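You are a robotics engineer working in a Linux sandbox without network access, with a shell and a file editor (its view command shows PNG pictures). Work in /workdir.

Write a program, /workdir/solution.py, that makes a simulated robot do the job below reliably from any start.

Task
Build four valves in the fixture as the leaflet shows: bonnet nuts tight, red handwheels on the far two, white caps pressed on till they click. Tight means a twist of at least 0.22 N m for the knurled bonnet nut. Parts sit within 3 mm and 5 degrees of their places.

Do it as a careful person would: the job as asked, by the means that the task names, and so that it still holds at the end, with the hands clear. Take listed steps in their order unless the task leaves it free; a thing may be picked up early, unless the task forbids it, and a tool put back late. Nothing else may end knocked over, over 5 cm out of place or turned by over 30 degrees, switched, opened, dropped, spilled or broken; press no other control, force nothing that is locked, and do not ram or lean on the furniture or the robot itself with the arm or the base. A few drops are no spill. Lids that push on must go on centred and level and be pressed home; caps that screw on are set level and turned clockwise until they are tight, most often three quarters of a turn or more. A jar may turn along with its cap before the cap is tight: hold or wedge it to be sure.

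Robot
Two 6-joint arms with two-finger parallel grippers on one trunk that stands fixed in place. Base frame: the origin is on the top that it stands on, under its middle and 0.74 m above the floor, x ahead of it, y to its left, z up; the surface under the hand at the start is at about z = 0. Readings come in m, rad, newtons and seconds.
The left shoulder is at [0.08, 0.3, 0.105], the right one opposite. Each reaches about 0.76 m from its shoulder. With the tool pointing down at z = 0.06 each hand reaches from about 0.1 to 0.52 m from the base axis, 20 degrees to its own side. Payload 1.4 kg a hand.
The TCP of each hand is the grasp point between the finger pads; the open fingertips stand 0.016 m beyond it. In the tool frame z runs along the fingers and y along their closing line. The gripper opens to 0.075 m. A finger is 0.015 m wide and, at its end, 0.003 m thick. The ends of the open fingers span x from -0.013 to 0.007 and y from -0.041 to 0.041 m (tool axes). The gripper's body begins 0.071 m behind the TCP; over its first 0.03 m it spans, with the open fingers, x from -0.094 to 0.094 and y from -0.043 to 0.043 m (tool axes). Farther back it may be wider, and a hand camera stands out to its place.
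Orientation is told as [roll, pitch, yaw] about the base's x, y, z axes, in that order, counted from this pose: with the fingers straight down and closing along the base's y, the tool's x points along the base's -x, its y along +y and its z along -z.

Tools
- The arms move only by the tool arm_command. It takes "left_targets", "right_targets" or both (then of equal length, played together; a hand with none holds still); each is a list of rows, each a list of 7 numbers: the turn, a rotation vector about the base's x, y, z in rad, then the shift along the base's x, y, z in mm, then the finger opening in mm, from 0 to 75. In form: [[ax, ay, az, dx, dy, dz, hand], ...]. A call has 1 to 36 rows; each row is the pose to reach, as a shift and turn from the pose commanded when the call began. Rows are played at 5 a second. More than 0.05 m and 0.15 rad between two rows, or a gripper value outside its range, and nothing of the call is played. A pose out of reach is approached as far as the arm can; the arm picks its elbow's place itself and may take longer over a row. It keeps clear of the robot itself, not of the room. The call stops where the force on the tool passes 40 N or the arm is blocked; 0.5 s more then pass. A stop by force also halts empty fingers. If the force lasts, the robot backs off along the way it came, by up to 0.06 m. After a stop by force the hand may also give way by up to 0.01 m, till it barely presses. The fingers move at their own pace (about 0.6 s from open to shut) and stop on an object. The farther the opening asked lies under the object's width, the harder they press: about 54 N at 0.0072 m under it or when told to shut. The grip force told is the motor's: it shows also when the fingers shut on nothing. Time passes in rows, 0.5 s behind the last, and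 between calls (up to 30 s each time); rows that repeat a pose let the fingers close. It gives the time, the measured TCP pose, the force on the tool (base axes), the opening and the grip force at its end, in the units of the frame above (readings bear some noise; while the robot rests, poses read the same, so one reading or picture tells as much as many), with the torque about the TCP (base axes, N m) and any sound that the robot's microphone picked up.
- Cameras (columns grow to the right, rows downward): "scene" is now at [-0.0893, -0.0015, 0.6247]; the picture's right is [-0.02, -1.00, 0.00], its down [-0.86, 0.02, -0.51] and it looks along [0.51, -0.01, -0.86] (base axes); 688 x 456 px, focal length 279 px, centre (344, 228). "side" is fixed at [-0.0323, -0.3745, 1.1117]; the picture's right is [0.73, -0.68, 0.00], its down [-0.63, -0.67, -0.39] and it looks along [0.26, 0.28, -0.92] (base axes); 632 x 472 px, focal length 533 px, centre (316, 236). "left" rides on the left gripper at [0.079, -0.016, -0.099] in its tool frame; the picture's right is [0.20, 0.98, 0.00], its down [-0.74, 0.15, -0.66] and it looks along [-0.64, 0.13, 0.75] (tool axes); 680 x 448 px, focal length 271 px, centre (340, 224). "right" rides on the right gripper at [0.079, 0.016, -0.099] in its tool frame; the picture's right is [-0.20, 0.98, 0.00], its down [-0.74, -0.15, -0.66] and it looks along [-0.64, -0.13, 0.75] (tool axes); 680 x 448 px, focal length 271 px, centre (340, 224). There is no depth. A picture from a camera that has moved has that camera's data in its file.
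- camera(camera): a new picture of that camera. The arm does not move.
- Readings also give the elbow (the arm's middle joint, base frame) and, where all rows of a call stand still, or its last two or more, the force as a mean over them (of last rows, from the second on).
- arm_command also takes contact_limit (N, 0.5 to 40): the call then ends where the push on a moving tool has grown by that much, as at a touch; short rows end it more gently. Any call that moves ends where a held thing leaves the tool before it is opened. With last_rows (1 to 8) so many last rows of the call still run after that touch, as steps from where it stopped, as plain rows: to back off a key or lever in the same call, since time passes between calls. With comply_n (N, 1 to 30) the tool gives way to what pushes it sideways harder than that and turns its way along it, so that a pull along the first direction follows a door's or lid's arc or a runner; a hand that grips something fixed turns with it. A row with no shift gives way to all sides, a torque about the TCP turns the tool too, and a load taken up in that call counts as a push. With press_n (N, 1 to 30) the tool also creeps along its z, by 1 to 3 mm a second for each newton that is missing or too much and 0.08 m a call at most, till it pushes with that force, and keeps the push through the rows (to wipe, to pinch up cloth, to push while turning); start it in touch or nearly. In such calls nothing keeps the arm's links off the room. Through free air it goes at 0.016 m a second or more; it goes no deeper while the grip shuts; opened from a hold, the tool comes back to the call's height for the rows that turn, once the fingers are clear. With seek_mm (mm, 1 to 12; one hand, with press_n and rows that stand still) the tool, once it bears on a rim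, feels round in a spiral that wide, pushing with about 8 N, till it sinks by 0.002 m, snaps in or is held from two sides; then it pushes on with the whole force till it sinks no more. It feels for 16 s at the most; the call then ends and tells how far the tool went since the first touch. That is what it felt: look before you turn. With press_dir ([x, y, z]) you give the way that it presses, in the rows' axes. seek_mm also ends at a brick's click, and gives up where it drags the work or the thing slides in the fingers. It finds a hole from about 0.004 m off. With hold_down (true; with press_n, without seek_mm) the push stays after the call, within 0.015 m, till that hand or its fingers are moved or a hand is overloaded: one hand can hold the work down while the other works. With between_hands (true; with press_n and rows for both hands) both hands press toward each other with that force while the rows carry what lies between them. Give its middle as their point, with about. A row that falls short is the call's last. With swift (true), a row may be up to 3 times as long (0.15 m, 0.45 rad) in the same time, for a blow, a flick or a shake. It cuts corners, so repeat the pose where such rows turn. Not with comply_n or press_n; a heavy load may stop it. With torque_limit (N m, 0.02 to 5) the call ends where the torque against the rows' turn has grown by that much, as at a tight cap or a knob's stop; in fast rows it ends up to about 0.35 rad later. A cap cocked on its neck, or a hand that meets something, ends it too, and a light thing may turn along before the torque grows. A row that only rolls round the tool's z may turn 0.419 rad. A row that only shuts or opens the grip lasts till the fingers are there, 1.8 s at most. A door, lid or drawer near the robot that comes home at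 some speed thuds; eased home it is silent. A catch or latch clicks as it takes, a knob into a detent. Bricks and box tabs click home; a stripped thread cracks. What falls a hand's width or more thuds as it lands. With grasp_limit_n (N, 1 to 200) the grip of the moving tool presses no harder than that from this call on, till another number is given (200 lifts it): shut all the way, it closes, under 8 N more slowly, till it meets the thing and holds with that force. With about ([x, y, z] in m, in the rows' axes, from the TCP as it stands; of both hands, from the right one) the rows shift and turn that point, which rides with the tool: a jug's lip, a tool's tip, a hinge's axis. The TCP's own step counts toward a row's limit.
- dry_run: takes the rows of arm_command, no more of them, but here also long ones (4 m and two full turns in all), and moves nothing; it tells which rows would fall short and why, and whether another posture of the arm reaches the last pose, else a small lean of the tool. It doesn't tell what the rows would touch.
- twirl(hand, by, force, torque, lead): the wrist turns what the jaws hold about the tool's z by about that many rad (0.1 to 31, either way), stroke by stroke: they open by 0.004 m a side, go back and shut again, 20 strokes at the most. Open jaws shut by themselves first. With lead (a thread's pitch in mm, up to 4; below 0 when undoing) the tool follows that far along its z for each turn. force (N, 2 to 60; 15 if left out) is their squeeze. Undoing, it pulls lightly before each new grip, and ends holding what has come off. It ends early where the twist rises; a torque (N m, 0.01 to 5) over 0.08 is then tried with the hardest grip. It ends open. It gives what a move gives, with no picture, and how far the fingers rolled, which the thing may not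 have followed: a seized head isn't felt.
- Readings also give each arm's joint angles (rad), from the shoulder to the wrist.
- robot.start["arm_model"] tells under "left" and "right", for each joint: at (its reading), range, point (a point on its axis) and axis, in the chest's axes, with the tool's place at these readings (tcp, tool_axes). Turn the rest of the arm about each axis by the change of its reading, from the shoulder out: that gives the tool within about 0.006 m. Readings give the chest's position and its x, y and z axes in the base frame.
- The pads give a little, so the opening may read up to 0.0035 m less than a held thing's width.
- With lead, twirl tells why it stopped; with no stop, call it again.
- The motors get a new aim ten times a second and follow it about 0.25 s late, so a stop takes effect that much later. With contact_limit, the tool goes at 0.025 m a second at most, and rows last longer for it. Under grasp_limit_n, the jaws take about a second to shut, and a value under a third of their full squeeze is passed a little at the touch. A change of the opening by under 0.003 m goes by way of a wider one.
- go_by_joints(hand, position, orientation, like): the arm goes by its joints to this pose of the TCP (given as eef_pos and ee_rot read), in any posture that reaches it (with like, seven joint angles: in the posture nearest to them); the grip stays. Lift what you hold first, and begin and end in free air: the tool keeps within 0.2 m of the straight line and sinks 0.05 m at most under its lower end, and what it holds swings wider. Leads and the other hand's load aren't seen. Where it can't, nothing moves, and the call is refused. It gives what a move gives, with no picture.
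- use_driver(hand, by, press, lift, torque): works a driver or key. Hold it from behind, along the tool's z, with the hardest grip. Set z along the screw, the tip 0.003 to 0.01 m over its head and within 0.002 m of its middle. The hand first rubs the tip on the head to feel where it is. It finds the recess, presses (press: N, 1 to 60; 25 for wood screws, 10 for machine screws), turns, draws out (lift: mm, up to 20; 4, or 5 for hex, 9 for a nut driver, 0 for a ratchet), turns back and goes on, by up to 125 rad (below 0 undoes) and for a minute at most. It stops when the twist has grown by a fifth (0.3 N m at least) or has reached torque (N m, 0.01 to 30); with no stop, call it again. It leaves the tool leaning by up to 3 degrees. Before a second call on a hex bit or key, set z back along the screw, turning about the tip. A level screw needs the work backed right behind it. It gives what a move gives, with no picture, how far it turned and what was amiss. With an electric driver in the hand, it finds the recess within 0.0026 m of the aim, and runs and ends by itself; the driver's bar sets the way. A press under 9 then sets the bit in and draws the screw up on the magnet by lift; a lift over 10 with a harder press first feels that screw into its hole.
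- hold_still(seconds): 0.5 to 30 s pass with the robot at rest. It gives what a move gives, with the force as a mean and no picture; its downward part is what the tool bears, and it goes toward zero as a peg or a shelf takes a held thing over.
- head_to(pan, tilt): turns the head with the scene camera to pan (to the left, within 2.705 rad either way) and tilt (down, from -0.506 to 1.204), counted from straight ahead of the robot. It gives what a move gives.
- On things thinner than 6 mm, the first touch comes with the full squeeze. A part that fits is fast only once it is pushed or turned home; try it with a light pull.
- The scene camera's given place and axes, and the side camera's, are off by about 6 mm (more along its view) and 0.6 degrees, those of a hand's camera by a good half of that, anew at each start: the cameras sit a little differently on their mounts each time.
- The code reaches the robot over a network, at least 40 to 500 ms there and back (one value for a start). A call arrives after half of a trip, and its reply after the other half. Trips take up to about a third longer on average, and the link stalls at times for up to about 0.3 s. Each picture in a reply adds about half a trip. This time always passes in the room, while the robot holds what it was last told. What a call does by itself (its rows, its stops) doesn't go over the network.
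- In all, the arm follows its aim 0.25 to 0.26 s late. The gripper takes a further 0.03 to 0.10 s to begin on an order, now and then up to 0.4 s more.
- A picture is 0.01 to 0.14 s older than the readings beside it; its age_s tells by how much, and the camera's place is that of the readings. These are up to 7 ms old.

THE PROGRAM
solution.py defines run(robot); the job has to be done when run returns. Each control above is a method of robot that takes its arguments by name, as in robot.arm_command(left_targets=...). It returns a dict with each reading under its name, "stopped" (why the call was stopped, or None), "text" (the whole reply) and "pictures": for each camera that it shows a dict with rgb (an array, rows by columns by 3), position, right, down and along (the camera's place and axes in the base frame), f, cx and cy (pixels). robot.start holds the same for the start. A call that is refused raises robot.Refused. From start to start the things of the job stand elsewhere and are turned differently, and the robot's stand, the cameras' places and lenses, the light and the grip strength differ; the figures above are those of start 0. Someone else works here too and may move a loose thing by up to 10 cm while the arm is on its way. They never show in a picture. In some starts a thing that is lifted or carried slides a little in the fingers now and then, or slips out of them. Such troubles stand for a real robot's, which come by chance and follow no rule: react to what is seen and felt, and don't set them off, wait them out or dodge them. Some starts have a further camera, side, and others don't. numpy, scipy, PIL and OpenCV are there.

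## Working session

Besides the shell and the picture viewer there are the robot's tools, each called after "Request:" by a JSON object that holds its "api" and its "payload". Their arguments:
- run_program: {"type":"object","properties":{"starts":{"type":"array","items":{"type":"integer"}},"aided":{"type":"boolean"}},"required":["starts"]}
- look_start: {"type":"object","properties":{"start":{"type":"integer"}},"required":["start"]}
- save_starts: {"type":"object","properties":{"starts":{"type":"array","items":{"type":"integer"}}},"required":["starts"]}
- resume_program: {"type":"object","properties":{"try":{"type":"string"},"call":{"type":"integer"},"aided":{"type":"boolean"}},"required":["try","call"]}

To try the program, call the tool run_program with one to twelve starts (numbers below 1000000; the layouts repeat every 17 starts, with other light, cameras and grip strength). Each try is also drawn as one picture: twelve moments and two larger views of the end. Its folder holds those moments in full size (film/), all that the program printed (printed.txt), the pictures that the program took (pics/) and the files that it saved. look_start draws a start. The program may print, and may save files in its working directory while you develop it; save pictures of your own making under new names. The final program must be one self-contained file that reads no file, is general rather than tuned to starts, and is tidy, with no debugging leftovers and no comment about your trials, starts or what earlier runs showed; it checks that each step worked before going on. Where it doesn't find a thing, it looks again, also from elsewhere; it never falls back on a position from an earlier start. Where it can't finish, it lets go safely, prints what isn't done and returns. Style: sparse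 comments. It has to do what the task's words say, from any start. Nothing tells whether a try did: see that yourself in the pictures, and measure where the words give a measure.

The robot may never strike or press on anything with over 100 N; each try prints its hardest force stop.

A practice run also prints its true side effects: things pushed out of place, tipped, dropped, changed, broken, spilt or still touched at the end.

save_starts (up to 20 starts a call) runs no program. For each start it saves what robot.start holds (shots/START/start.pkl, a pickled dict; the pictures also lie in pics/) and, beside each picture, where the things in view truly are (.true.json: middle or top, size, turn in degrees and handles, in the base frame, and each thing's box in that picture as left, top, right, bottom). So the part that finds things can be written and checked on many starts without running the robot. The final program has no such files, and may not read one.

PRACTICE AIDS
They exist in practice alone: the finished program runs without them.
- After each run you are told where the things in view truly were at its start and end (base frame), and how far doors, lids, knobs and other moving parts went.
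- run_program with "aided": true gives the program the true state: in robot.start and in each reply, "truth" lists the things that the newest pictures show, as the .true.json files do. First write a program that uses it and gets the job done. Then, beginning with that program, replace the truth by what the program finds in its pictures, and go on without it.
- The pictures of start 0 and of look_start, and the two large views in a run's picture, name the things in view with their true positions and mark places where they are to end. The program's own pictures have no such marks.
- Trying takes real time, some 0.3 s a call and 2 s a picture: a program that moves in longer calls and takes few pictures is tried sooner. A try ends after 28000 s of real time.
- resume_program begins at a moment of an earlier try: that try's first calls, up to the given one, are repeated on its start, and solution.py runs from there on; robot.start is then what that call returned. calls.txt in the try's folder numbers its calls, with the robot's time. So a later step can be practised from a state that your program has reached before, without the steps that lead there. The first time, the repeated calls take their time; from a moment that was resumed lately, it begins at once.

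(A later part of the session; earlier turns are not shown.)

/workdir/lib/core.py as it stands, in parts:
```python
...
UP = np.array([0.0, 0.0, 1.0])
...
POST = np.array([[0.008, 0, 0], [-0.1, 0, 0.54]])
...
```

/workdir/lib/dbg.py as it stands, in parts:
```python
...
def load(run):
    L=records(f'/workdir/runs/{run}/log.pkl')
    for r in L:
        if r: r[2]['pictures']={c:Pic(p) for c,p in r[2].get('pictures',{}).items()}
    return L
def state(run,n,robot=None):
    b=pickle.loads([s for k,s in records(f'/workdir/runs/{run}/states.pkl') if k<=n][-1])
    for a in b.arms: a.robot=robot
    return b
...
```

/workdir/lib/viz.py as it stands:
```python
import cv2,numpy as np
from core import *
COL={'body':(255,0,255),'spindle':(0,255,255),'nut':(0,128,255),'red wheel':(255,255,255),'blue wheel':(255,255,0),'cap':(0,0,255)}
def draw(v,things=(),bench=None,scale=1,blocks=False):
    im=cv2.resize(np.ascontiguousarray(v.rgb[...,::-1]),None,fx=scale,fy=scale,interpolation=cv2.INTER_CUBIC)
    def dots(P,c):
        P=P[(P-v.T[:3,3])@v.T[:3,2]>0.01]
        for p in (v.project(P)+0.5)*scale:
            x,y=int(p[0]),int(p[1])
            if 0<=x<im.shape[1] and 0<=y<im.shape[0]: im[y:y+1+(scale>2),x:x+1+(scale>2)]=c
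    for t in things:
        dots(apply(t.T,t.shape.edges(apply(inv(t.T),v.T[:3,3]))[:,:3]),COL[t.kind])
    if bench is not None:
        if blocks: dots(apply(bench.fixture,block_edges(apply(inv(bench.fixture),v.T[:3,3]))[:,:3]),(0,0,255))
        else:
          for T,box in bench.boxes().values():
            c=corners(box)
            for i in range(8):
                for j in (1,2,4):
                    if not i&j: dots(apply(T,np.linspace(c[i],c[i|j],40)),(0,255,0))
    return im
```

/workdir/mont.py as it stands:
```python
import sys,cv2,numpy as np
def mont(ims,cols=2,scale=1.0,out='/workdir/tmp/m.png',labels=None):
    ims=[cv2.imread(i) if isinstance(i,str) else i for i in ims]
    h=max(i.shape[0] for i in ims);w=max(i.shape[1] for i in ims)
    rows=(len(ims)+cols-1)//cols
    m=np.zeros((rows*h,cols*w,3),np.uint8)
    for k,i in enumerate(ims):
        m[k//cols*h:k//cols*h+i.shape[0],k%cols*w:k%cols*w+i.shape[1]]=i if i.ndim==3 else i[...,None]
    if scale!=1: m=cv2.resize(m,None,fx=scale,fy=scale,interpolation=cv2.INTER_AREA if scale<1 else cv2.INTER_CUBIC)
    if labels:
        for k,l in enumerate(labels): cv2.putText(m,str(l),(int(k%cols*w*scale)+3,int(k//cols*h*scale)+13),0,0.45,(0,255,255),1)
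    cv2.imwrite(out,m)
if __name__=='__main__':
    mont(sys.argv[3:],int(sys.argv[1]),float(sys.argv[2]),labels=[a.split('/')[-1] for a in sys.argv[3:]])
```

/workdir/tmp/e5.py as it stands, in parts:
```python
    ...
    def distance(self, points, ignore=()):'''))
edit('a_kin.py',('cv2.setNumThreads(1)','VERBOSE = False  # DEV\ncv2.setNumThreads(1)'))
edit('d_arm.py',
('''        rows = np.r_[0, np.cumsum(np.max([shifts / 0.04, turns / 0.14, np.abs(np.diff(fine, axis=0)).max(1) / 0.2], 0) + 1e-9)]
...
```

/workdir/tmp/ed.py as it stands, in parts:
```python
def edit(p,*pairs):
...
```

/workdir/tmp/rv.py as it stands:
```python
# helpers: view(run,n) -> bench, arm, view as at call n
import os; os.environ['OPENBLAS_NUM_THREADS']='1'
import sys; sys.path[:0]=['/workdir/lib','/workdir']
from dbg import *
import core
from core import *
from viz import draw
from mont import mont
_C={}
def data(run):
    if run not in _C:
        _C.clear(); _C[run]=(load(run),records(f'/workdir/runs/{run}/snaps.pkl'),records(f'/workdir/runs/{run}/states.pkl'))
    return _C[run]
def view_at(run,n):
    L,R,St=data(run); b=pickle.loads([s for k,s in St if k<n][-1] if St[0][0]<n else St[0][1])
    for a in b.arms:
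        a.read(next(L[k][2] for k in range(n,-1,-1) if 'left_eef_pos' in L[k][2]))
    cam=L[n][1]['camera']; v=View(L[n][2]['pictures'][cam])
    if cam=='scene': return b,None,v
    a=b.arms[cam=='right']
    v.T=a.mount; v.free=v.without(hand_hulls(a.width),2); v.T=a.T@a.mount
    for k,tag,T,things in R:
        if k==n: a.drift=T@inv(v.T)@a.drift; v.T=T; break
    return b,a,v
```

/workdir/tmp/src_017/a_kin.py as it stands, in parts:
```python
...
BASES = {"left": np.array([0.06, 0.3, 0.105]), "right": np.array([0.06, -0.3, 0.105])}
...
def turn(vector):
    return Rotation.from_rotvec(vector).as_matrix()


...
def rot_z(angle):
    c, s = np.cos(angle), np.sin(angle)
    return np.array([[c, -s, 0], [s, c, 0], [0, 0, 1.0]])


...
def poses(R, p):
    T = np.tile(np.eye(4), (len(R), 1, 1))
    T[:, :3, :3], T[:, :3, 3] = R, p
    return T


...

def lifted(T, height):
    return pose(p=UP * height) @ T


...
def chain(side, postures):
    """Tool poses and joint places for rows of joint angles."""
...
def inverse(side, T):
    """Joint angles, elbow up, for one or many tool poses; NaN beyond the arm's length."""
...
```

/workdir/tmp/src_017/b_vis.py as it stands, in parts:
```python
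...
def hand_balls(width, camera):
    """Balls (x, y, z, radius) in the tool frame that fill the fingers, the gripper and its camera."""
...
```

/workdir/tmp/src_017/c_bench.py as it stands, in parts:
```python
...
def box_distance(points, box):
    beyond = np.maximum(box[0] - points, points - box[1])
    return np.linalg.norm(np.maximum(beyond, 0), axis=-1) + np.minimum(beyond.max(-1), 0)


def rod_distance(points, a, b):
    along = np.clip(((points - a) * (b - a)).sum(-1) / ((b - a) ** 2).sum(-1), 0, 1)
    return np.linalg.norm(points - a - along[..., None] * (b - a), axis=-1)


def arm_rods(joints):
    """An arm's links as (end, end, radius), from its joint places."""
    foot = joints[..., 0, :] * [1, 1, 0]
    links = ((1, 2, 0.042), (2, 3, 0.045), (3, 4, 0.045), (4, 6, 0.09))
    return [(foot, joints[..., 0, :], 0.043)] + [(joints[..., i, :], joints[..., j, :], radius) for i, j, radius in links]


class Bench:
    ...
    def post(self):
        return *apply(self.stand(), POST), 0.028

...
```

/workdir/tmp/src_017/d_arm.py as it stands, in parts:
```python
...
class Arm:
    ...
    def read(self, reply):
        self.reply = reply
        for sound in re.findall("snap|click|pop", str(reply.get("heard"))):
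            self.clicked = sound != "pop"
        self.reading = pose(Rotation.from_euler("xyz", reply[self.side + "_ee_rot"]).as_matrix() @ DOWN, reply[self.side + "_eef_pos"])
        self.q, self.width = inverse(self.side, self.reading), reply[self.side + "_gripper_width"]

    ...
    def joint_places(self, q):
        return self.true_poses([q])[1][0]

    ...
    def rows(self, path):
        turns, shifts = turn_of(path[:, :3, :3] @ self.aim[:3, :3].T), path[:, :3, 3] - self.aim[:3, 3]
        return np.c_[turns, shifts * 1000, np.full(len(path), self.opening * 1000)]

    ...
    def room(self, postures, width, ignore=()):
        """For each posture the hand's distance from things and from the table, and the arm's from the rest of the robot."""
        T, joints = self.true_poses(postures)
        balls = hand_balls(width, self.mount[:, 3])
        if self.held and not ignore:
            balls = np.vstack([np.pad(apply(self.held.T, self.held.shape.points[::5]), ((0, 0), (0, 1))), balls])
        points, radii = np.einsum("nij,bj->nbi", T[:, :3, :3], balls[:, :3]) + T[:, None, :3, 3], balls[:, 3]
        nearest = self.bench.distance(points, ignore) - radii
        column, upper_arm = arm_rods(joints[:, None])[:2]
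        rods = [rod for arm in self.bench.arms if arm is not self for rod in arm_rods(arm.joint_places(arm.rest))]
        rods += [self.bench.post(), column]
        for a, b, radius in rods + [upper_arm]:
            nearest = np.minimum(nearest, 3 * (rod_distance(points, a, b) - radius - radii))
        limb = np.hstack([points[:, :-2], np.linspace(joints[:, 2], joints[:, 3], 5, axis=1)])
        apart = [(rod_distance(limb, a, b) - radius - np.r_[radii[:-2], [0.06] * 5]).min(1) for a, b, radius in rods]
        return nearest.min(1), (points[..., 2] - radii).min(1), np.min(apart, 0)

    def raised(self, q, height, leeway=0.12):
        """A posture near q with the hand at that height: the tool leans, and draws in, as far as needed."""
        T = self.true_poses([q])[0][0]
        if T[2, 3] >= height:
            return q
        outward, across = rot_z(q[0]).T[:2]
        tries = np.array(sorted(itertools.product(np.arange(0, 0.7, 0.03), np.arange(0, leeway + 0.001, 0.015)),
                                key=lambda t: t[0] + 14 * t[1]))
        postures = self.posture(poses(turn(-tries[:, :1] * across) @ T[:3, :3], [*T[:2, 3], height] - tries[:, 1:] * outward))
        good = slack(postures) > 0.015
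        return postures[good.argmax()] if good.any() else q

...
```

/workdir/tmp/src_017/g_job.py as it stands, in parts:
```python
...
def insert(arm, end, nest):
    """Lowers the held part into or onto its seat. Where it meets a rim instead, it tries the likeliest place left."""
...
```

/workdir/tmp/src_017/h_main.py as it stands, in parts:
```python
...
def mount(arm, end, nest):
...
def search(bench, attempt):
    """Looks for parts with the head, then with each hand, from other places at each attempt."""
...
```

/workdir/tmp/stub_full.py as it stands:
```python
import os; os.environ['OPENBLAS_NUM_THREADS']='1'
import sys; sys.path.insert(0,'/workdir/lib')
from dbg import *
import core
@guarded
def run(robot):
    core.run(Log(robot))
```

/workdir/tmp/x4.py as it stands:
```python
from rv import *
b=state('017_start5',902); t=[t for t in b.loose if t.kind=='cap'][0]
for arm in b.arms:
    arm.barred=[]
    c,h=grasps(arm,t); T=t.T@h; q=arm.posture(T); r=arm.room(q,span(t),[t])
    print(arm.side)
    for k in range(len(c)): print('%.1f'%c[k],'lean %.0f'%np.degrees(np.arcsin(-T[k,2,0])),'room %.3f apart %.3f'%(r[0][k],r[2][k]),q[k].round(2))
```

```bash
cd /workdir; cp tmp/stub_full.py solution.py; cd tmp; cat > x5.py <<'E'
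from rv import *
import glob
D=[d for f in sorted(glob.glob('../runs/018_*/dry.pkl')) for d in pickle.load(open(f,'rb'))]
G={}
for centre,a,R,r,q,oq,op,n in D:
    lim=0.15 if n<=0 else r[n-1]
    G.setdefault((centre[1],op,tuple(oq[:2].round(1)) if centre[1]<0 else 0),[]).append((lim,a,R,q[max(n-1,0)]))
for k,v in G.items():
    lim=np.array([x[0] for x in v]); print(k,len(v),np.percentile(lim,[0,2,10,25,50,75]))
    for l,a,R,q in sorted(v,key=lambda x:x[0])[:6]:
        Rl=rot_z(-a)@R
        print('   %.3f a %.2f'%(l,a),'x',Rl[:,0].round(2),'y',Rl[:,1].round(2),'z',Rl[:,2].round(2),q.round(2))
E
python3 x5.py
```

```text
(0.3, 0.028, 0) 1300 [0.048 0.05  0.07  0.094 0.12  0.15 ]
   0.048 a -0.13 x [-0.71 -0.17  0.69] y [-0.04  0.98  0.19] z [-0.71  0.11 -0.7 ] [-0.2   0.32  0.82 -0.35  0.07  0.21]
   0.048 a 0.08 x [-0.7  -0.59  0.41] y [-0.38  0.78  0.49] z [-0.61  0.19 -0.77] [ 0.04  0.14  0.88 -0.35  0.16  0.68]
   0.048 a -0.70 x [-0.49 -0.63  0.6 ] y [-0.53  0.76  0.37] z [-0.69 -0.14 -0.71] [-0.43  0.28  0.84 -0.34  0.05  0.5 ]
   0.048 a 0.64 x [-0.56  0.73  0.4 ] y [ 0.55  0.69 -0.47] z [-0.62 -0.05 -0.78] [ 0.51  0.12  0.89 -0.35 -0.12 -0.71]
   0.048 a 0.13 x [-0.09  0.84  0.54] y [ 0.87  0.33 -0.36] z [-0.48  0.44 -0.76] [-0.57  0.16  0.92 -0.37  0.03 -0.62]
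   0.048 a -0.24 x [-0.84 -0.16  0.52] y [0.   0.96 0.29] z [-0.54  0.25 -0.8 ] [-0.45  0.11  0.9  -0.38  0.13  0.34]
(-0.3, 0.028, (np.float64(-1.7), np.float64(0.2))) 200 [0.048 0.05  0.072 0.096 0.135 0.15 ]
   0.048 a 0.37 x [-0.66 -0.19  0.73] y [-0.25  0.97  0.02] z [-0.71 -0.17 -0.68] [-1.22  1.09 -0.64 -0.72 -0.79  1.97]
   0.048 a 0.47 x [-0.88  0.33  0.34] y [ 0.22  0.92 -0.32] z [-0.42 -0.21 -0.88] [-1.31  1.05 -0.76 -0.61 -0.38  1.54]
   0.050 a 0.56 x [ 0.45  0.55 -0.71] y [ 0.36 -0.83 -0.42] z [-0.82 -0.06 -0.57] [-1.27  1.1  -0.8  -0.75 -0.89 -0.48]
   0.050 a 0.43 x [ 0.1   0.81 -0.58] y [ 0.7  -0.47 -0.54] z [-0.71 -0.35 -0.61] [-1.28  0.94 -0.47 -1.1  -0.71  0.02]
   0.050 a 0.54 x [-0.81  0.46  0.36] y [ 0.23  0.81 -0.54] z [-0.54 -0.35 -0.76] [-1.29  0.81 -0.2  -1.18 -0.45  1.56]
   0.052 a 0.33 x [-0.81  0.56  0.14] y [ 0.44  0.76 -0.48] z [-0.38 -0.33 -0.87] [-1.31  1.1  -0.87 -0.61 -0.36  1.14]
(0.3, 0.002, 0) 1300 [0.048 0.048 0.058 0.084 0.115 0.15 ]
   0.048 a -0.02 x [-0.46  0.79  0.4 ] y [ 0.66  0.61 -0.45] z [-0.6   0.05 -0.8 ] [-0.27  0.09  0.91 -0.35 -0.09 -0.72]
   0.048 a 0.45 x [-0.59  0.79  0.17] y [ 0.49  0.52 -0.7 ] z [-0.64 -0.33 -0.7 ] [ 0.59  0.19  0.86 -0.28 -0.25 -1.09]
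   0.048 a 0.46 x [ 0.57  0.8  -0.2 ] y [ 0.5  -0.53 -0.69] z [-0.65  0.29 -0.7 ] [-0.09  0.06  0.93 -0.2  -0.1  -1.76]
   0.048 a -0.61 x [-0.82  0.37  0.43] y [ 0.01  0.77 -0.64] z [-0.57 -0.53 -0.63] [-0.2   0.34  0.82 -0.31 -0.27 -0.76]
   0.048 a 0.07 x [ 0.09  0.9  -0.42] y [ 0.71 -0.36 -0.61] z [-0.7  -0.24 -0.68] [ 0.09  0.06  0.91 -0.16 -0.23 -1.96]
   0.048 a 0.02 x [ 0.14 -0.88 -0.45] y [-0.76 -0.39  0.52] z [-0.63  0.27 -0.73] [-0.05 -0.06  0.95 -0.17  0.23  2.03]
(-0.3, 0.002, (np.float64(-1.6), np.float64(0.2))) 400 [0.048 0.048 0.068 0.092 0.11  0.15 ]
   0.048 a 0.50 x [-0.64  0.69  0.33] y [ 0.4   0.67 -0.63] z [-0.66 -0.27 -0.7 ] [-1.25  0.97 -0.46 -1.01 -0.64  1.22]
   0.048 a 0.56 x [-0.63  0.75  0.22] y [ 0.59  0.64 -0.49] z [-0.5  -0.18 -0.85] [-1.3   1.08 -0.81 -0.62 -0.44  1.13]
   0.048 a 0.41 x [-0.8   0.04  0.6 ] y [-0.27  0.87 -0.42] z [-0.53 -0.5  -0.68] [-1.29  0.76  0.03 -1.49 -0.48  2.02]
   0.048 a 0.41 x [-0.91  0.09  0.41] y [-0.03  0.96 -0.28] z [-0.42 -0.27 -0.87] [-1.31  0.96 -0.56 -0.76 -0.38  1.76]
   0.048 a 0.69 x [-0.65  0.22  0.73] y [ 0.28  0.96 -0.04] z [-0.71  0.18 -0.68] [-1.22  1.29 -1.04 -0.36 -0.81  1.66]
   0.048 a 0.47 x [ 0.26  0.82 -0.51] y [ 0.74 -0.51 -0.45] z [-0.63 -0.26 -0.74] [-1.33  1.07 -0.81 -0.74 -0.59 -0.09]
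(-0.3, 0.028, (np.float64(-1.7), np.float64(0.9))) 200 [0.048 0.05  0.076 0.107 0.135 0.15 ]
   0.048 a 0.71 x [-0.6   0.59  0.54] y [ 0.5   0.8  -0.33] z [-0.62  0.07 -0.78] [-1.25  1.21 -0.98 -0.45 -0.65  1.37]
   0.048 a 0.49 x [-0.84  0.5   0.23] y [ 0.37  0.82 -0.43] z [-0.4  -0.27 -0.87] [-1.32  0.97 -0.61 -0.75 -0.33  1.4 ]
   0.048 a 0.36 x [-0.83  0.17  0.53] y [-0.1   0.9  -0.43] z [-0.55 -0.41 -0.73] [-1.26  0.88 -0.26 -1.16 -0.56  1.74]
   0.050 a 0.77 x [-0.58  0.75  0.32] y [ 0.51  0.64 -0.57] z [-0.64 -0.16 -0.75] [-1.28  0.83 -0.23 -1.13 -0.51  1.39]
   0.050 a 0.47 x [ 0.51  0.43 -0.75] y [ 0.35 -0.9  -0.27] z [-0.78 -0.12 -0.61] [-1.29  1.12 -0.88 -0.66 -0.84 -0.68]
   0.052 a 0.36 x [-0.68  0.73 -0.  ] y [ 0.59  0.55 -0.6 ] z [-0.44 -0.41 -0.8 ] [-1.31  0.96 -0.57 -0.9  -0.4   0.95]
(-0.3, 0.002, (np.float64(-1.6), np.float64(0.9))) 200 [0.048 0.048 0.058 0.081 0.11  0.15 ]
   0.048 a 0.31 x [-0.95  0.32  0.07] y [ 0.25  0.84 -0.48] z [-0.21 -0.44 -0.88] [-1.37  0.9  -0.5  -0.88 -0.16  1.41]
   0.048 a 0.36 x [-0.01  0.79 -0.62] y [ 0.72 -0.42 -0.55] z [-0.69 -0.45 -0.57] [-1.28  0.89 -0.34 -1.27 -0.71  0.09]
   0.048 a 0.32 x [-0.79  0.32  0.52] y [ 0.08  0.89 -0.44] z [-0.61 -0.31 -0.73] [-1.24  1.07 -0.65 -0.81 -0.66  1.46]
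   0.048 a 0.45 x [-0.81  0.58  0.01] y [ 0.43  0.62 -0.66] z [-0.39 -0.53 -0.75] [-1.34  0.75 -0.12 -1.31 -0.27  1.27]
   0.048 a 0.47 x [-0.6   0.77  0.22] y [ 0.52  0.59 -0.62] z [-0.61 -0.26 -0.75] [-1.27  1.03 -0.63 -0.84 -0.59  1.05]
   0.048 a 0.54 x [-0.72  0.26  0.64] y [ 0.15  0.96 -0.22] z [-0.68 -0.06 -0.73] [-1.23  1.12 -0.75 -0.63 -0.71  1.63]
(-0.3, 0.028, (np.float64(-2.4), np.float64(0.2))) 200 [0.048 0.054 0.076 0.098 0.12  0.15 ]
   0.048 a 0.68 x [-0.55  0.8   0.25] y [ 0.53  0.56 -0.63] z [-0.65 -0.22 -0.73] [-1.28  0.87 -0.29 -1.12 -0.54  1.24]
   0.048 a 0.37 x [-0.88  0.46  0.07] y [ 0.33  0.72 -0.61] z [-0.33 -0.51 -0.79] [-1.34  0.8  -0.24 -1.17 -0.26  1.33]
   0.050 a 0.35 x [-0.26  0.93 -0.27] y [ 0.77  0.03 -0.64] z [-0.59 -0.37 -0.72] [-1.29  1.06 -0.74 -0.84 -0.6   0.4 ]
   0.050 a 0.31 x [-0.39  0.89 -0.26] y [ 0.74  0.13 -0.66] z [-0.55 -0.44 -0.71] [-1.29  0.99 -0.6  -0.97 -0.57  0.5 ]
   0.054 a 0.56 x [-0.84  0.47  0.29] y [ 0.36  0.86 -0.35] z [-0.41 -0.19 -0.89] [-1.31  1.   -0.68 -0.64 -0.34  1.48]
   0.054 a 0.57 x [-0.14  0.98 -0.14] y [ 0.83  0.04 -0.55] z [-0.54 -0.2  -0.82] [-1.31  1.1  -0.9  -0.62 -0.46  0.52]
(-0.3, 0.002, (np.float64(-2.4), np.float64(0.2))) 200 [0.048 0.048 0.068 0.09  0.115 0.15 ]
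   0.048 a 0.63 x [-0.82  0.15  0.55] y [ 0.1   0.99 -0.11] z [-0.56 -0.04 -0.83] [-1.27  1.01 -0.62 -0.65 -0.54  1.84]
   0.048 a 0.52 x [-0.24  0.96 -0.16] y [ 0.72  0.07 -0.69] z [-0.65 -0.28 -0.71] [-1.28  0.98 -0.57 -0.95 -0.6   0.58]
   0.048 a 0.81 x [-0.75  0.11  0.65] y [0.21 0.98 0.07] z [-0.63  0.19 -0.76] [-1.25  1.07 -0.66 -0.57 -0.7   1.94]
   0.048 a 0.42 x [ 0.24  0.74 -0.63] y [ 0.77 -0.53 -0.34] z [-0.59 -0.4  -0.7 ] [-1.35  0.89 -0.46 -1.06 -0.52 -0.1 ]
   0.048 a 0.56 x [-0.76  0.46  0.46] y [ 0.16  0.82 -0.55] z [-0.63 -0.34 -0.7 ] [-1.27  0.82 -0.13 -1.3  -0.56  1.63]
   0.048 a 0.45 x [-0.84  0.25  0.48] y [ 0.05  0.92 -0.39] z [-0.54 -0.31 -0.78] [-1.28  0.9  -0.37 -0.99 -0.51  1.68]
(-0.3, 0.028, (np.float64(-0.9), np.float64(0.2))) 200 [0.048 0.056 0.076 0.094 0.12  0.15 ]
   0.048 a 0.31 x [-0.9   0.22  0.37] y [ 0.08  0.93 -0.37] z [-0.43 -0.3  -0.85] [-1.29  1.05 -0.73 -0.67 -0.43  1.52]
   0.048 a 0.71 x [-0.62  0.54  0.56] y [ 0.28  0.83 -0.49] z [-0.73 -0.14 -0.67] [-1.24  0.87 -0.18 -1.23 -0.67  1.64]
   0.052 a 0.76 x [-0.63  0.65  0.44] y [ 0.41  0.75 -0.52] z [-0.66 -0.15 -0.73] [-1.26  0.83 -0.2  -1.16 -0.56  1.52]
   0.054 a 0.58 x [-0.34  0.92 -0.18] y [ 0.76  0.16 -0.63] z [-0.55 -0.35 -0.76] [-1.31  0.86 -0.37 -1.07 -0.43  0.73]
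   0.056 a 0.36 x [-0.53  0.81 -0.27] y [ 0.75  0.29 -0.59] z [-0.4  -0.51 -0.76] [-1.33  0.85 -0.37 -1.11 -0.34  0.71]
   0.058 a 0.38 x [-0.4   0.82 -0.41] y [ 0.8   0.09 -0.59] z [-0.45 -0.56 -0.69] [-1.32  0.79 -0.22 -1.3  -0.38  0.57]
(-0.3, 0.002, (np.float64(-0.9), np.float64(0.2))) 200 [0.048 0.048 0.068 0.088 0.115 0.15 ]
   0.048 a 0.38 x [-0.86  0.11  0.5 ] y [-0.06  0.95 -0.31] z [-0.51 -0.3  -0.81] [-1.28  0.95 -0.49 -0.86 -0.5   1.73]
   0.048 a 0.52 x [-0.73  0.24  0.63] y [ 0.1   0.96 -0.25] z [-0.67 -0.12 -0.73] [-1.24  1.04 -0.58 -0.79 -0.69  1.68]
   0.048 a 0.51 x [ 0.08  0.89 -0.44] y [ 0.61 -0.39 -0.69] z [-0.79 -0.22 -0.58] [-1.26  1.03 -0.61 -0.99 -0.82  0.14]
   0.048 a 0.47 x [-0.84  0.44  0.33] y [ 0.32  0.88 -0.35] z [-0.45 -0.19 -0.87] [-1.3   1.1  -0.85 -0.55 -0.41  1.42]
   0.048 a 0.57 x [-0.62  0.75  0.25] y [ 0.51  0.62 -0.6 ] z [-0.6  -0.24 -0.76] [-1.28  0.95 -0.48 -0.95 -0.54  1.18]
   0.048 a 0.43 x [-0.16  0.95 -0.27] y [ 0.87 -0.   -0.5 ] z [-0.48 -0.31 -0.82] [-1.34  1.12 -0.95 -0.63 -0.42  0.38]
(-0.3, 0.028, (np.float64(-1.6), np.float64(0.2))) 200 [0.048 0.052 0.07  0.11  0.135 0.15 ]
   0.048 a 0.58 x [-0.66  0.37  0.65] y [ 0.29  0.93 -0.24] z [-0.69  0.03 -0.72] [-1.23  1.29 -1.07 -0.4  -0.75  1.48]
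   0.048 a 0.38 x [-0.87  0.5   0.06] y [ 0.33  0.66 -0.68] z [-0.37 -0.57 -0.73] [-1.33  0.76 -0.11 -1.35 -0.3   1.32]
   0.050 a 0.59 x [-0.66 -0.08  0.74] y [-0.08  1.    0.04] z [-0.74 -0.03 -0.67] [-1.22  1.   -0.43 -0.87 -0.8   2.04]
   0.052 a 0.37 x [ 0.19  0.74 -0.64] y [ 0.71 -0.56 -0.43] z [-0.68 -0.37 -0.63] [-1.29  0.96 -0.54 -1.02 -0.7  -0.15]
   0.052 a 0.58 x [-0.52  0.85  0.04] y [ 0.68  0.44 -0.59] z [-0.52 -0.28 -0.81] [-1.31  0.92 -0.5  -0.91 -0.42  0.99]
   0.054 a 0.42 x [-0.91  0.4   0.08] y [ 0.33  0.83 -0.44] z [-0.25 -0.38 -0.89] [-1.36  0.9  -0.51 -0.83 -0.16  1.42]
```

```bash
cd /workdir/tmp; cat > x6.py <<'E'
from rv import *
import glob
D=[d for f in sorted(glob.glob('../runs/018_*/dry.pkl')) for d in pickle.load(open(f,'rb'))]
own=int(sys.argv[1])
for op0 in (0.028,0.002):
  E=[((q[n-1]+q[n])/2,centre) for centre,a,R,r,q,oq,op,n in D if 4<=n<len(r) and op==op0 and (centre[1]>0)==own and (own or oq[0]>-2 and oq[0]<-1.2)]
  T=chain('left',np.array([e[0] for e in E]))[0]; T[:,:2,3]-=E[0][1]
  rng=np.random.default_rng(0)
  for K in (1,2,3,4):
    def f(x,which=False):
        B=x[1:].reshape(K,4); P=np.einsum('nij,kj->nki',T[:,:3,:3],B[:,:3])+T[:,None,:3,3]
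        d=np.sqrt(P[...,0]**2+P[...,1]**2+np.maximum(P[...,2]-x[0],0)**2)-B[:,3]
        return d.argmin(1) if which else d.min(1)
    best=min((least_squares(f,np.r_[0.1,(rng.normal([-0.03,0,-0.07,0.1],[0.04,0.04,0.03,0.01],(K,4))).ravel()],loss='soft_l1',f_scale=0.002,max_nfev=60) for _ in range(12)),key=lambda s:s.cost)
    print(op0,len(E),K,np.percentile(best.fun*1000,[2,10,50,90,98]),'h %.0f'%(best.x[0]*1000),(best.x[1:].reshape(K,4)*1000).round().tolist(),np.bincount(f(best.x,1)))
E
python3 x6.py 1 > o1.txt & python3 x6.py 0 > o2.txt; wait; cat o1.txt o2.txt
```

```text
0.028 393 1 [-0.002 -0.001 -0.     0.001  0.002] h -1371369 [[0.0, 0.0, 16.0, 1371377.0]] [393]
0.028 393 2 [-0.002 -0.001  0.     0.001  0.001] h -2094808 [[0.0, 0.0, 16.0, 2094816.0], [-46.0, -21.0, 103.0, 94.0]] [393]
0.028 393 3 [-0.002 -0.001 -0.     0.001  0.002] h -1656789 [[0.0, 0.0, 16.0, 1656797.0], [70.0, -32.0, -192.0, 42.0], [60.0, -73.0, -91.0, 32.0]] [393]
0.028 393 4 [-0.002 -0.001 -0.     0.001  0.002] h -1311656 [[343093554307.0, -164310281136.0, 184970601508.0, 280389.0], [-844.0, 779.0, 1460.0, 2429.0], [-51.0, -25.0, -100.0, 54.0], [0.0, 0.0, 16.0, 1311664.0]] [  0   0   0 393]
0.002 410 1 [-0.002 -0.001  0.     0.001  0.002] h -1310004 [[0.0, 0.0, 16.0, 1310012.0]] [410]
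0.002 410 2 [-0.002 -0.001  0.     0.001  0.002] h -1471169 [[0.0, 0.0, 16.0, 1471177.0], [-42.0, -77.0, 91.0, 67.0]] [410]
0.002 410 3 [-0.002 -0.001  0.     0.001  0.001] h -1805387 [[0.0, 0.0, 16.0, 1805395.0], [-47.0, -83.0, -108.0, 81.0], [-37.0, 10.0, -48.0, 77.0]] [410]
0.002 410 4 [-0.002 -0.001  0.     0.001  0.002] h -1801878 [[0.0, 0.0, 16.0, 1801886.0], [-125.0, 74.0, -48.0, 102.0], [98.0, -178.0, -19.0, -62.0], [-2.0, 11.0, -108.0, 48.0]] [410]
0.028 146 1 [-0.001 -0.001 -0.     0.001  0.002] h -1336932 [[0.0, -0.0, 16.0, 1336940.0]] [146]
0.028 146 2 [-0.001 -0.001 -0.     0.001  0.001] h -1619316 [[0.0, -0.0, 16.0, 1619324.0], [-31.0, -101.0, -93.0, 58.0]] [146]
0.028 146 3 [-0.001 -0.001  0.     0.001  0.001] h -1731286 [[0.0, -0.0, 16.0, 1731294.0], [-54.0, -35.0, -80.0, 124.0], [-57.0, -25.0, -118.0, 107.0]] [146]
0.028 146 4 [-0.001 -0.001  0.     0.001  0.001] h -2055173 [[0.0, -0.0, 16.0, 2055181.0], [-29.0, 49.0, -166.0, -83.0], [39.0, 5.0, -131.0, 58.0], [-45.0, 9.0, 65.0, -1.0]] [146]
0.002 203 1 [-0.002 -0.001  0.     0.001  0.001] h -1547334 [[0.0, -0.0, 16.0, 1547342.0]] [203]
0.002 203 2 [-0.001 -0.001  0.     0.001  0.001] h -1812646 [[0.0, -0.0, 16.0, 1812654.0], [-18.0, -6.0, -61.0, 213.0]] [203]
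0.002 203 3 [-0.001 -0.001  0.     0.001  0.001] h -1772971 [[0.0, -0.0, 16.0, 1772979.0], [-65.0, 7.0, 11.0, 177.0], [-101.0, -39.0, -163.0, 89.0]] [203]
0.002 203 4 [-0.001 -0.001  0.     0.001  0.001] h -1984633 [[0.0, -0.0, 16.0, 1984641.0], [49.0, 82.0, -107.0, 40.0], [19.0, 28.0, -156.0, 18.0], [-102.0, -8.0, 42.0, -27.0]] [203]
```

```bash
cd /workdir/tmp; sed -i "s/loss='soft_l1',f_scale=0.002,max_nfev=60/loss='soft_l1',f_scale=0.002,max_nfev=60,bounds=(np.r_[0.05,[-0.3]*4*K],0.3)/; s/for K in (1,2,3,4)/for K in (1,2,3,5)/" x6.py; python3 x6.py 1 > o1.txt & python3 x6.py 0 > o2.txt; wait; cat o1.txt o2.txt
```

```text
0.028 393 1 [-22.797 -17.523  -0.094  17.584  28.286] h 100 [[-1.0, -2.0, -28.0, 95.0]] [393]
0.028 393 2 [-11.937  -7.306  -0.119  21.413  34.223] h 151 [[87.0, -18.0, -67.0, 63.0], [-20.0, -0.0, -61.0, 106.0]] [102 291]
0.028 393 3 [-11.165  -6.676  -0.131  19.622  33.994] h 136 [[40.0, -104.0, -14.0, 15.0], [86.0, -18.0, -67.0, 63.0], [-21.0, 1.0, -62.0, 106.0]] [ 20 105 268]
0.028 393 5 [-14.087  -7.295  -0.149   9.641  22.078] h 109 [[74.0, 300.0, 50.0, 209.0], [80.0, -16.0, -56.0, 62.0], [-23.0, -0.0, -68.0, 107.0], [34.0, -300.0, -79.0, 195.0], [-1.0, 35.0, -62.0, 70.0]] [ 30 121 146  38  58]
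0.002 410 1 [-28.469 -20.468  -0.181  16.335  22.852] h 100 [[-1.0, 2.0, -6.0, 88.0]] [410]
0.002 410 2 [-24.14  -14.808   0.116  18.347  31.792] h 100 [[-15.0, 2.0, -45.0, 99.0], [40.0, -2.0, 13.0, 54.0]] [247 163]
0.002 410 3 [-16.141  -9.15    0.029  17.143  35.43 ] h 174 [[109.0, 156.0, 43.0, 102.0], [-22.0, 0.0, -52.0, 101.0], [80.0, -18.0, -66.0, 66.0]] [ 51 239 120]
0.002 410 5 [-18.096  -7.997  -0.128  17.405  28.039] h 149 [[134.0, 4.0, -177.0, 33.0], [-1.0, 48.0, -70.0, 62.0], [-24.0, -1.0, -77.0, 107.0], [82.0, -18.0, -71.0, 67.0], [-2.0, -2.0, 83.0, 39.0]] [  0  80 115 103 112]
0.028 146 1 [-21.09  -17.      0.539  17.202  24.03 ] h 50 [[-16.0, 2.0, -25.0, 98.0]] [146]
0.028 146 2 [-15.323  -8.711   0.169  15.595  22.043] h 100 [[30.0, -26.0, 142.0, 24.0], [-16.0, 14.0, -48.0, 108.0]] [ 42 104]
0.028 146 3 [-15.541 -10.46   -0.133  13.073  19.455] h 50 [[-19.0, 19.0, -81.0, 130.0], [-300.0, -15.0, -137.0, 280.0], [22.0, -37.0, 80.0, 24.0]] [65 28 53]
0.028 146 5 [-15.33   -8.25   -0.11    8.889  16.385] h 53 [[-57.0, 21.0, -24.0, 70.0], [242.0, -297.0, -50.0, 300.0], [-8.0, 12.0, -27.0, 89.0], [-177.0, -300.0, 27.0, 264.0], [-62.0, -19.0, -99.0, 94.0]] [29 31 53 33]
0.002 203 1 [-26.715 -20.1     0.352  15.761  22.87 ] h 62 [[-10.0, 7.0, -17.0, 101.0]] [203]
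0.002 203 2 [-18.749 -12.797   0.064  12.1    21.796] h 50 [[-8.0, 19.0, -24.0, 102.0], [29.0, -300.0, 59.0, 215.0]] [146  57]
0.002 203 3 [-17.907 -12.374  -0.082  12.635  19.985] h 51 [[-12.0, 17.0, -17.0, 98.0], [32.0, 270.0, -97.0, -163.0], [88.0, -300.0, -8.0, 228.0]] [145   0  58]
0.002 203 5 [-16.247 -10.247   0.134  10.015  15.319] h 79 [[44.0, -69.0, 39.0, 18.0], [-16.0, 20.0, -11.0, 90.0], [-13.0, -61.0, 57.0, 23.0], [194.0, 99.0, -211.0, -211.0], [215.0, -55.0, 8.0, 129.0]] [41 96 46  0 20]
```

```bash
cd /workdir/tmp; cat > x7.py <<'E'
from rv import *
import glob
D=[d for f in sorted(glob.glob('../runs/018_*/dry.pkl')) for d in pickle.load(open(f,'rb'))]
for own in (1,0):
    E=[(q[k],k<n,centre) for centre,a,R,r,q,oq,op,n in D if op==0.028 and (centre[1]>0)==own and n>=0 for k in range(0,len(r),2)]
    T=chain('left',np.array([e[0] for e in E]))[0]; T[:,:2,3]-=E[0][2]; ok=np.array([e[1] for e in E])
    H=hand_balls(0.028,[0.079,-0.016,-0.099])
    for name,B in (('now',H[:-2]),('body',H[42:-2]),('body+cam',H[42:]),('all',H),('ball',np.array([[-22,0,-62,40],[85,-18,-85,10]])/1000),('ball+body',np.r_[np.array([[-22,0,-62,42]])/1000,H[42:]]),('wide',np.r_[np.array([[-5,35,-62,15],[-5,-35,-62,15],[-45,35,-62,15],[-45,-35,-62,15]])/1000,H[42:]]),('open',hand_balls(0.075,[0.079,-0.016,-0.099])[np.r_[15:21,36:57]])):
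        P=np.einsum('nij,kj->nki',T[:,:3,:3],B[:,:3])+T[:,None,:3,3]
        d=(rod_distance(P,np.zeros(3),UP*0.105)-B[:,3]-0.043).min(1)
        print(own,'%-10s'%name,' '.join('%d:%3.0f(%d)'%(lo,100*ok[(d>lo/1e3)&(d<=lo/1e3+.008)].mean(),ok[(d>lo/1e3)&(d<=lo/1e3+.008)].sum()) for lo in range(-16,70,8)))
E
python3 x7.py 2>/dev/null
```

```text
1 now        -16:  0(0) -8:  4(66) 0: 10(194) 8: 16(305) 16: 28(482) 24: 38(602) 32: 45(646) 40: 50(398) 48: 63(330) 56: 69(188) 64: 93(78)
1 body       -16:  0(0) -8:  0(0) 0:  0(5) 8:  2(26) 16:  6(73) 24: 20(267) 32: 31(414) 40: 33(416) 48: 36(417) 56: 40(419) 64: 41(346)
1 body+cam   -16:  0(0) -8:  0(4) 0:  2(35) 8: 10(138) 16: 17(222) 24: 37(461) 32: 50(579) 40: 53(515) 48: 59(479) 56: 66(425) 64: 70(318)
1 all        -16:  0(0) -8:  3(70) 0: 11(224) 8: 24(405) 16: 39(574) 24: 53(678) 32: 63(660) 40: 71(336) 48: 77(311) 56: 93(141) 64:100(89)
1 ball       -16:  0(0) -8:  0(0) 0:  0(3) 8:  4(71) 16: 21(332) 24: 43(612) 32: 52(627) 40: 57(537) 48: 63(464) 56: 71(379) 64: 78(274)
1 ball+body  -16:  0(0) -8:  0(4) 0:  2(38) 8: 10(159) 16: 27(400) 24: 46(613) 32: 54(615) 40: 58(499) 48: 65(441) 56: 72(342) 64: 81(244)
1 wide       -16:  0(0) -8:  1(9) 0:  3(50) 8: 17(248) 16: 37(517) 24: 48(604) 32: 57(576) 40: 60(464) 48: 67(404) 56: 74(313) 64: 86(240)
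1 open       -16:  1(14) -8:  6(100) 0: 20(337) 8: 35(501) 16: 44(539) 24: 54(542) 32: 63(485) 40: 68(367) 48: 79(315) 56: 85(219) 64: 93(174)
0 now        -16:  0(0) -8:  2(26) 0:  8(114) 8: 14(184) 16: 21(264) 24: 32(362) 32: 43(426) 40: 58(323) 48: 62(250) 56: 87(152) 64: 98(63)
0 body       -16:  0(0) -8:  1(4) 0:  3(26) 8:  5(43) 16:  8(79) 24: 16(162) 32: 23(223) 40: 31(273) 48: 36(277) 56: 42(261) 64: 51(264)
0 body+cam   -16:  6(36) -8:  8(65) 0: 11(102) 8: 12(125) 16: 16(172) 24: 22(239) 32: 29(286) 40: 34(287) 48: 38(272) 56: 44(236) 64: 50(206)
0 all        -16:  4(36) -8:  6(87) 0: 12(180) 8: 17(233) 16: 24(287) 24: 32(347) 32: 41(380) 40: 53(253) 48: 61(227) 56: 84(125) 64: 98(63)
0 ball       -16:  8(45) -8:  6(53) 0:  8(85) 8:  9(107) 16: 14(183) 24: 20(250) 32: 28(302) 40: 33(293) 48: 41(287) 56: 50(231) 64: 66(222)
0 ball+body  -16:  5(36) -8:  7(65) 0:  9(102) 8: 11(135) 16: 18(217) 24: 25(289) 32: 32(310) 40: 38(303) 48: 44(273) 56: 55(227) 64: 69(175)
0 wide       -16:  4(36) -8:  7(72) 0: 11(115) 8: 14(160) 16: 20(236) 24: 28(300) 32: 34(308) 40: 40(294) 48: 45(249) 56: 58(239) 64: 73(173)
0 open       -16:  6(55) -8: 10(114) 0: 15(188) 8: 21(247) 16: 28(287) 24: 36(322) 32: 42(291) 40: 52(279) 48: 62(219) 56: 82(192) 64: 86(124)
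```

```bash
cd /workdir/tmp; cat > x8.py <<'E'
from rv import *
import glob
from scipy.optimize import minimize
D=[d for f in sorted(glob.glob('../runs/018_*/dry.pkl')) for d in pickle.load(open(f,'rb'))]
own=int(sys.argv[1])
for op0 in (0.028,0.002):
    E=[(q[k],k<n,centre) for centre,a,R,r,q,oq,op,n in D if op==op0 and (centre[1]>0)==own and n>0 for k in {max(n-6,0),max(n-2,0),n-1,n,n+1,n+5} if k<len(r)]
    T=chain('left',np.array([e[0] for e in E]))[0]; T[:,:2,3]-=E[0][2]; ok=np.array([e[1] for e in E])
    B=hand_balls(op0,[0.079,-0.016,-0.099])
    P=np.einsum('nij,kj->nki',T[:,:3,:3],B[:,:3])+T[:,None,:3,3]
    grp=np.r_[np.repeat(np.arange(7),3),np.repeat(np.arange(7),3),[7]*11,8,8,9,9]
    def d(x):
        a=box_distance(P,np.array([[-x[0],-x[1],-1],[x[0],x[1],x[2]]]))
        b=rod_distance(P,np.zeros(3),UP*x[3])-x[4]
        return (np.minimum(a,b)-B[:,3]-x[5:][grp]).min(1)
    def f(x): return np.logaddexp(0,-d(x/1000)/0.002*(2*ok-1)).mean()
    for x0 in ([40,105,15,105,50]+[15]*10,[40,105,50,105,50]+[15]*10):
        s=minimize(f,x0,method='L-BFGS-B',options=dict(maxiter=40,eps=0.3))
        print(own,op0,len(E),round(s.fun,3),'acc',((d(s.x/1000)>0)==ok).mean().round(2),s.x.round())
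E
timeout 500 python3 x8.py 1 > o1.txt & timeout 500 python3 x8.py 0 > o2.txt; wait; cat o1.txt o2.txt
```

```text
1 0.028 4543 0.484 acc 0.81 [  4.  72.  36. 201.  13. -20.  23. -10.  41.  -1.  46.  19.  46.  15.  35.]
1 0.028 4543 0.471 acc 0.82 [  5.  72.  36. 196.  14.  11.  26.  12.  40.  32. -18.  49. -22.  15.  34.]
1 0.002 4674 0.474 acc 0.82 [  3.  71.  32. 184.  14. -20. -26. -25.  41.  44.  19.  15.  47.  15.  35.]
1 0.002 4674 0.47 acc 0.83 [  1.  70.  33. 241.  13. -13.  -6. -13.  42.  45.  47.  30.  48.  15.  35.]
0 0.028 3340 0.278 acc 0.87 [ 10.  79.  48. 104.  11.  -1.   2.   5.  33.  33.  14.  36.  13.  15.  12.]
0 0.028 3340 0.276 acc 0.88 [  7.  77.  53. 113.  10.  -2.   5.  33.  22.  36.  28.  36.  22.  15.   8.]
0 0.002 3523 0.354 acc 0.85 [  9.  78.  49.  92.  16. -14. -13.   6.  19.  36.  16.  36.  26.  15. -18.]
0 0.002 3523 0.282 acc 0.9 [  8.  77.  49. 108.  13.  -7.   0.  14.  36.  35.  36.  36.  18.  15.   8.]
```

```bash
cd /workdir/tmp; cat > x9.py <<'E'
from rv import *
import glob
from scipy.optimize import minimize
D=[d for f in sorted(glob.glob('../runs/018_*/dry.pkl')) for d in pickle.load(open(f,'rb'))]
own=int(sys.argv[1])
for op0 in (0.028,0.002):
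    E=[(q[k],k<n,centre) for centre,a,R,r,q,oq,op,n in D if op==op0 and (centre[1]>0)==own and n>0 for k in {max(n-6,0),max(n-2,0),n-1,n,n+1,n+5} if k<len(r)]
    T=chain('left',np.array([e[0] for e in E]))[0]; T[:,:2,3]-=E[0][2]; ok=np.array([e[1] for e in E])
    def d(x):
        B=np.array([[x[5],s*x[6],x[7],0] for s in (1,-1)]+[[x[8],s*x[9],x[10],x[11]] for s in (1,-1)]+[x[12:16]])
        P=np.einsum('nij,kj->nki',T[:,:3,:3],B[:,:3])+T[:,None,:3,3]
        a=rod_distance(P,np.array([0,-x[0],x[1]]),np.array([0,x[0],x[1]]))-x[2]
        b=rod_distance(P,np.zeros(3),UP*x[3])-x[4]
        return (np.minimum(a,b)-B[:,3]).min(1)
    def f(x): return np.log(1.02/(0.02+1/(1+np.exp(-np.clip(d(x/1000)/0.002*(2*ok-1),-30,30))))).mean()
    for x0 in ([70,35,50,105,50,-10,15,-15,-20,20,-60,10,85,-16,-100,10],):
        s=minimize(f,x0,method='L-BFGS-B',options=dict(maxiter=200,eps=0.1))
        print(own,op0,len(E),round(s.fun,3),'acc',((d(s.x/1000)>0)==ok).mean().round(2),s.x.round())
    B=hand_balls(op0,[0.079,-0.016,-0.099]); B=B[B[:,2]<-0.01]
    P=np.einsum('nij,kj->nki',T[:,:3,:3],B[:,:3])+T[:,None,:3,3]
    for nm,sl in (('cam',slice(None)),('nocam',slice(0,-2))):
        dd=(np.minimum(rod_distance(P,np.array([0,-.07,.035]),np.array([0,.07,.035]))-0.035,rod_distance(P,np.zeros(3),UP*0.105)-0.043)-B[:,3])[:,sl].min(1)
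        print(nm,' '.join('%d:%3.0f(%d)'%(lo,100*ok[(dd>lo/1e3)&(dd<=lo/1e3+.006)].mean(),ok[(dd>lo/1e3)&(dd<=lo/1e3+.006)].sum()) for lo in range(-12,60,6)))
E
timeout 500 python3 x9.py 1 > o1.txt 2>/dev/null & timeout 500 python3 x9.py 0 > o2.txt 2>/dev/null; wait; cat o1.txt o2.txt
```

```text
1 0.028 4543 0.364 acc 0.83 [ 71.  22.  68. 152.  75. -14.   2. -17. -25.  -0. -77.  36.  98. -22. -90. -10.]
cam -12:  2(3) -6:  2(6) 0: 12(82) 6: 39(408) 12: 65(519) 18: 75(444) 24: 88(272) 30: 97(178) 36:100(95) 42:100(54) 48:100(24) 54:100(9)
nocam -12:  0(0) -6:  0(0) 0:  7(40) 6: 35(332) 12: 63(479) 18: 76(435) 24: 83(268) 30: 74(164) 36: 72(121) 42: 64(82) 48: 56(50) 54: 70(38)
1 0.002 4674 0.371 acc 0.83 [ 68.  20.  69. 148.  74. -13.  -0. -28. -18.  11. -85.  25.  97. -23. -88.  -9.]
cam -12:  4(7) -6:  6(21) 0:  9(53) 6: 40(398) 12: 65(586) 18: 76(515) 24: 87(331) 30: 92(193) 36:100(112) 42:100(79) 48:100(18) 54:100(4)
nocam -12:  0(0) -6:  1(3) 0:  4(23) 6: 37(337) 12: 65(559) 18: 75(502) 24: 84(314) 30: 79(180) 36: 74(123) 42: 65(90) 48: 53(51) 54: 49(31)
0 0.028 3340 0.289 acc 0.86 [  70.   44.   60.  120.   55.   -8.    9.   -9.  -23.   12.  -50.   17.   72.  -18. -104.  -11.]
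cam -12: 13(24) -6: 11(36) 0: 11(67) 6: 29(219) 12: 74(442) 18: 95(301) 24:100(152) 30:100(109) 36:100(76) 42:100(46) 48:100(10) 54:nan(0)
nocam -12:  0(0) -6:  2(7) 0:  8(44) 6: 30(248) 12: 74(457) 18: 95(329) 24: 96(156) 30: 97(116) 36: 98(80) 42: 96(49) 48: 92(12) 54:nan(0)
0 0.002 3523 0.314 acc 0.86 [  71.   38.   52.  111.   45.   -2.   -2.  -13.  -24.   -0.  -51.   28.   75.  -15. -102.   -1.]
cam -12: 19(29) -6: 13(37) 0: 12(68) 6: 34(333) 12: 80(550) 18: 97(317) 24: 98(140) 30:100(86) 36:100(93) 42:100(60) 48:100(14) 54:100(1)
nocam -12:  7(8) -6:  5(13) 0:  7(40) 6: 33(331) 12: 81(587) 18: 95(345) 24: 96(148) 30: 97(89) 36: 98(96) 42:100(63) 48:100(17) 54:100(3)
```

```bash
cd /workdir; cat > tmp/e22.py <<'E'
import sys; sys.path.insert(0,'/workdir/tmp')
from ed import edit
edit('d_arm.py',('''        column, upper_arm = arm_rods(joints[:, None])[:2]
''','''    def raised(''','''        other = next(arm for arm in self.bench.arms if arm is not self)
        for a, b, radius in arm_rods(other.joint_places(other.rest)) + arm_rods(joints[:, None])[:2] + [self.bench.post()]:
            nearest = np.minimum(nearest, 3 * (rod_distance(points, a, b) - radius - radii))
        return nearest.min(1), (points[..., 2] - radii).min(1), self.apart(postures, width, other)

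    def apart(self, postures, width, other):
        """The distance of the hand and the forearm from the rest of the robot, about as its own guard reckons it."""
        T, joints = chain(self.side, np.asarray(postures))
        balls = hand_balls(width, self.mount[:, 3])
        balls = balls[balls[:, 2] < -0.01]
        limb = np.hstack([placed(T, balls[:, :3]), np.linspace(joints[:, 2], joints[:, 3], 5, axis=1)])
        rods = arm_rods(chain(other.side, other.rest[None])[1]) + arm_rods(joints[:, None])[:1] + [(*POST, 0.028)]
        rods += [(base - [0, 0.07, 0.07], base + [0, 0.07, -0.07], 0.035) for base in BASES.values()]
        return np.min([(rod_distance(limb, a, b) - radius - np.r_[balls[:, 3], [0.06] * 5]).min(1) for a, b, radius in rods], 0)

'''),
('''points, radii = np.einsum("nij,bj->nbi", T[:, :3, :3], balls[:, :3]) + T[:, None, :3, 3], balls[:, 3]''','''points, radii = placed(T, balls[:, :3]), balls[:, 3]'''))
edit('a_kin.py',('''def lifted(''','''def placed(many, points):
    return points @ many[:, :3, :3].transpose(0, 2, 1) + many[:, None, :3, 3]


def lifted('''))
E
python3 tmp/e22.py; python3 build.py; cd tmp; python3 x4.py; cat > x10.py <<'E'
from rv import *
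import glob,re
b=state('017_start5',902); left,right=b.arms
def hist(name,dd,ok): print(name,' '.join('%d:%3.0f(%d)'%(lo,100*ok[(dd>lo/1e3)&(dd<=lo/1e3+.006)].mean(),((dd>lo/1e3)&(dd<=lo/1e3+.006)).sum()) for lo in range(-6,72,6)))
G={}
for centre,Q,oq,o in pickle.load(open('../runs/014_start0/dry.pkl','rb')):
    m=re.search(r"short: row (\d+)",o); n=int(m[1])-1 if m else 36
    if n<7: continue
    d=left.apart(Q,0.04,right)
    for k in range(6,min(36,n+4)): G.setdefault(centre,[]).append((d[:k+1].min(),k<n))
for c,v in G.items(): v=np.array(v); hist(str(c),v[:,0],v[:,1])
V=[]
for run in glob.glob('../runs/017_*'):
    L=load(run[8:]); aim={}
    for n,(name,kw,o) in enumerate(L):
        if 'left_eef_pos' in o: last=o
        if name=='dry_run':
            side=list(kw)[0][:-8]; a=b.arms[side=='right']; a.read(last); rows=np.array(kw[side+'_targets'])
            T=poses(turn(rows[:,:3])@a.reading[:3,:3],a.reading[:3,3]+rows[:,3:6]/1000); q=inverse(side,T)
            d=np.nanmin(a.apart(q[np.isfinite(q).all(1)],0.035,b.arms[side=='left'])); V.append((d,'short' not in o['text']))
            if 'short' in o['text'] and d>0.03: print(run,n,round(d,3),o['text'][:150])
V=np.array(V); hist('logs',V[:,0],V[:,1])
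E
python3 x10.py 2>/dev/null
```

```text
left
39.3 lean -45 room 0.005 apart 0.017 [-0.07  0.31  0.83 -0.32 -0.22  0.22]
39.4 lean -39 room 0.005 apart 0.014 [-0.08  0.2   0.87 -0.35 -0.21  0.26]
39.5 lean -34 room 0.006 apart 0.012 [-0.1   0.08  0.91 -0.37 -0.19  0.29]
39.8 lean -28 room 0.006 apart 0.010 [-0.13 -0.04  0.94 -0.39 -0.18  0.33]
right
(0.06, 0.3) -6:  0(17) 0:  6(32) 6: 10(39) 12: 26(54) 18: 58(81) 24: 80(46) 30: 95(43) 36:100(46) 42:100(40) 48:100(38) 54:100(46) 60:100(34) 66:100(46)
(0.06, -0.3) -6: 27(11) 0: 76(58) 6: 74(53) 12: 79(52) 18: 87(55) 24:100(11) 30: 96(27) 36:100(11) 42:100(90) 48:100(7) 54:100(47) 60:100(4) 66:100(2)
(0, 0) -6: 96(84) 0: 93(29) 6: 93(15) 12: 79(19) 18:100(15) 24:100(34) 30:100(44) 36:100(31) 42:100(23) 48:100(51) 54:100(15) 60:100(32) 66:100(40)
logs -6:  0(27) 0: 31(16) 6: 15(41) 12: 17(48) 18: 38(26) 24:100(15) 30:100(15) 36:100(18) 42:100(12) 48:100(18) 54:100(9) 60:100(17) 66:100(12)
```

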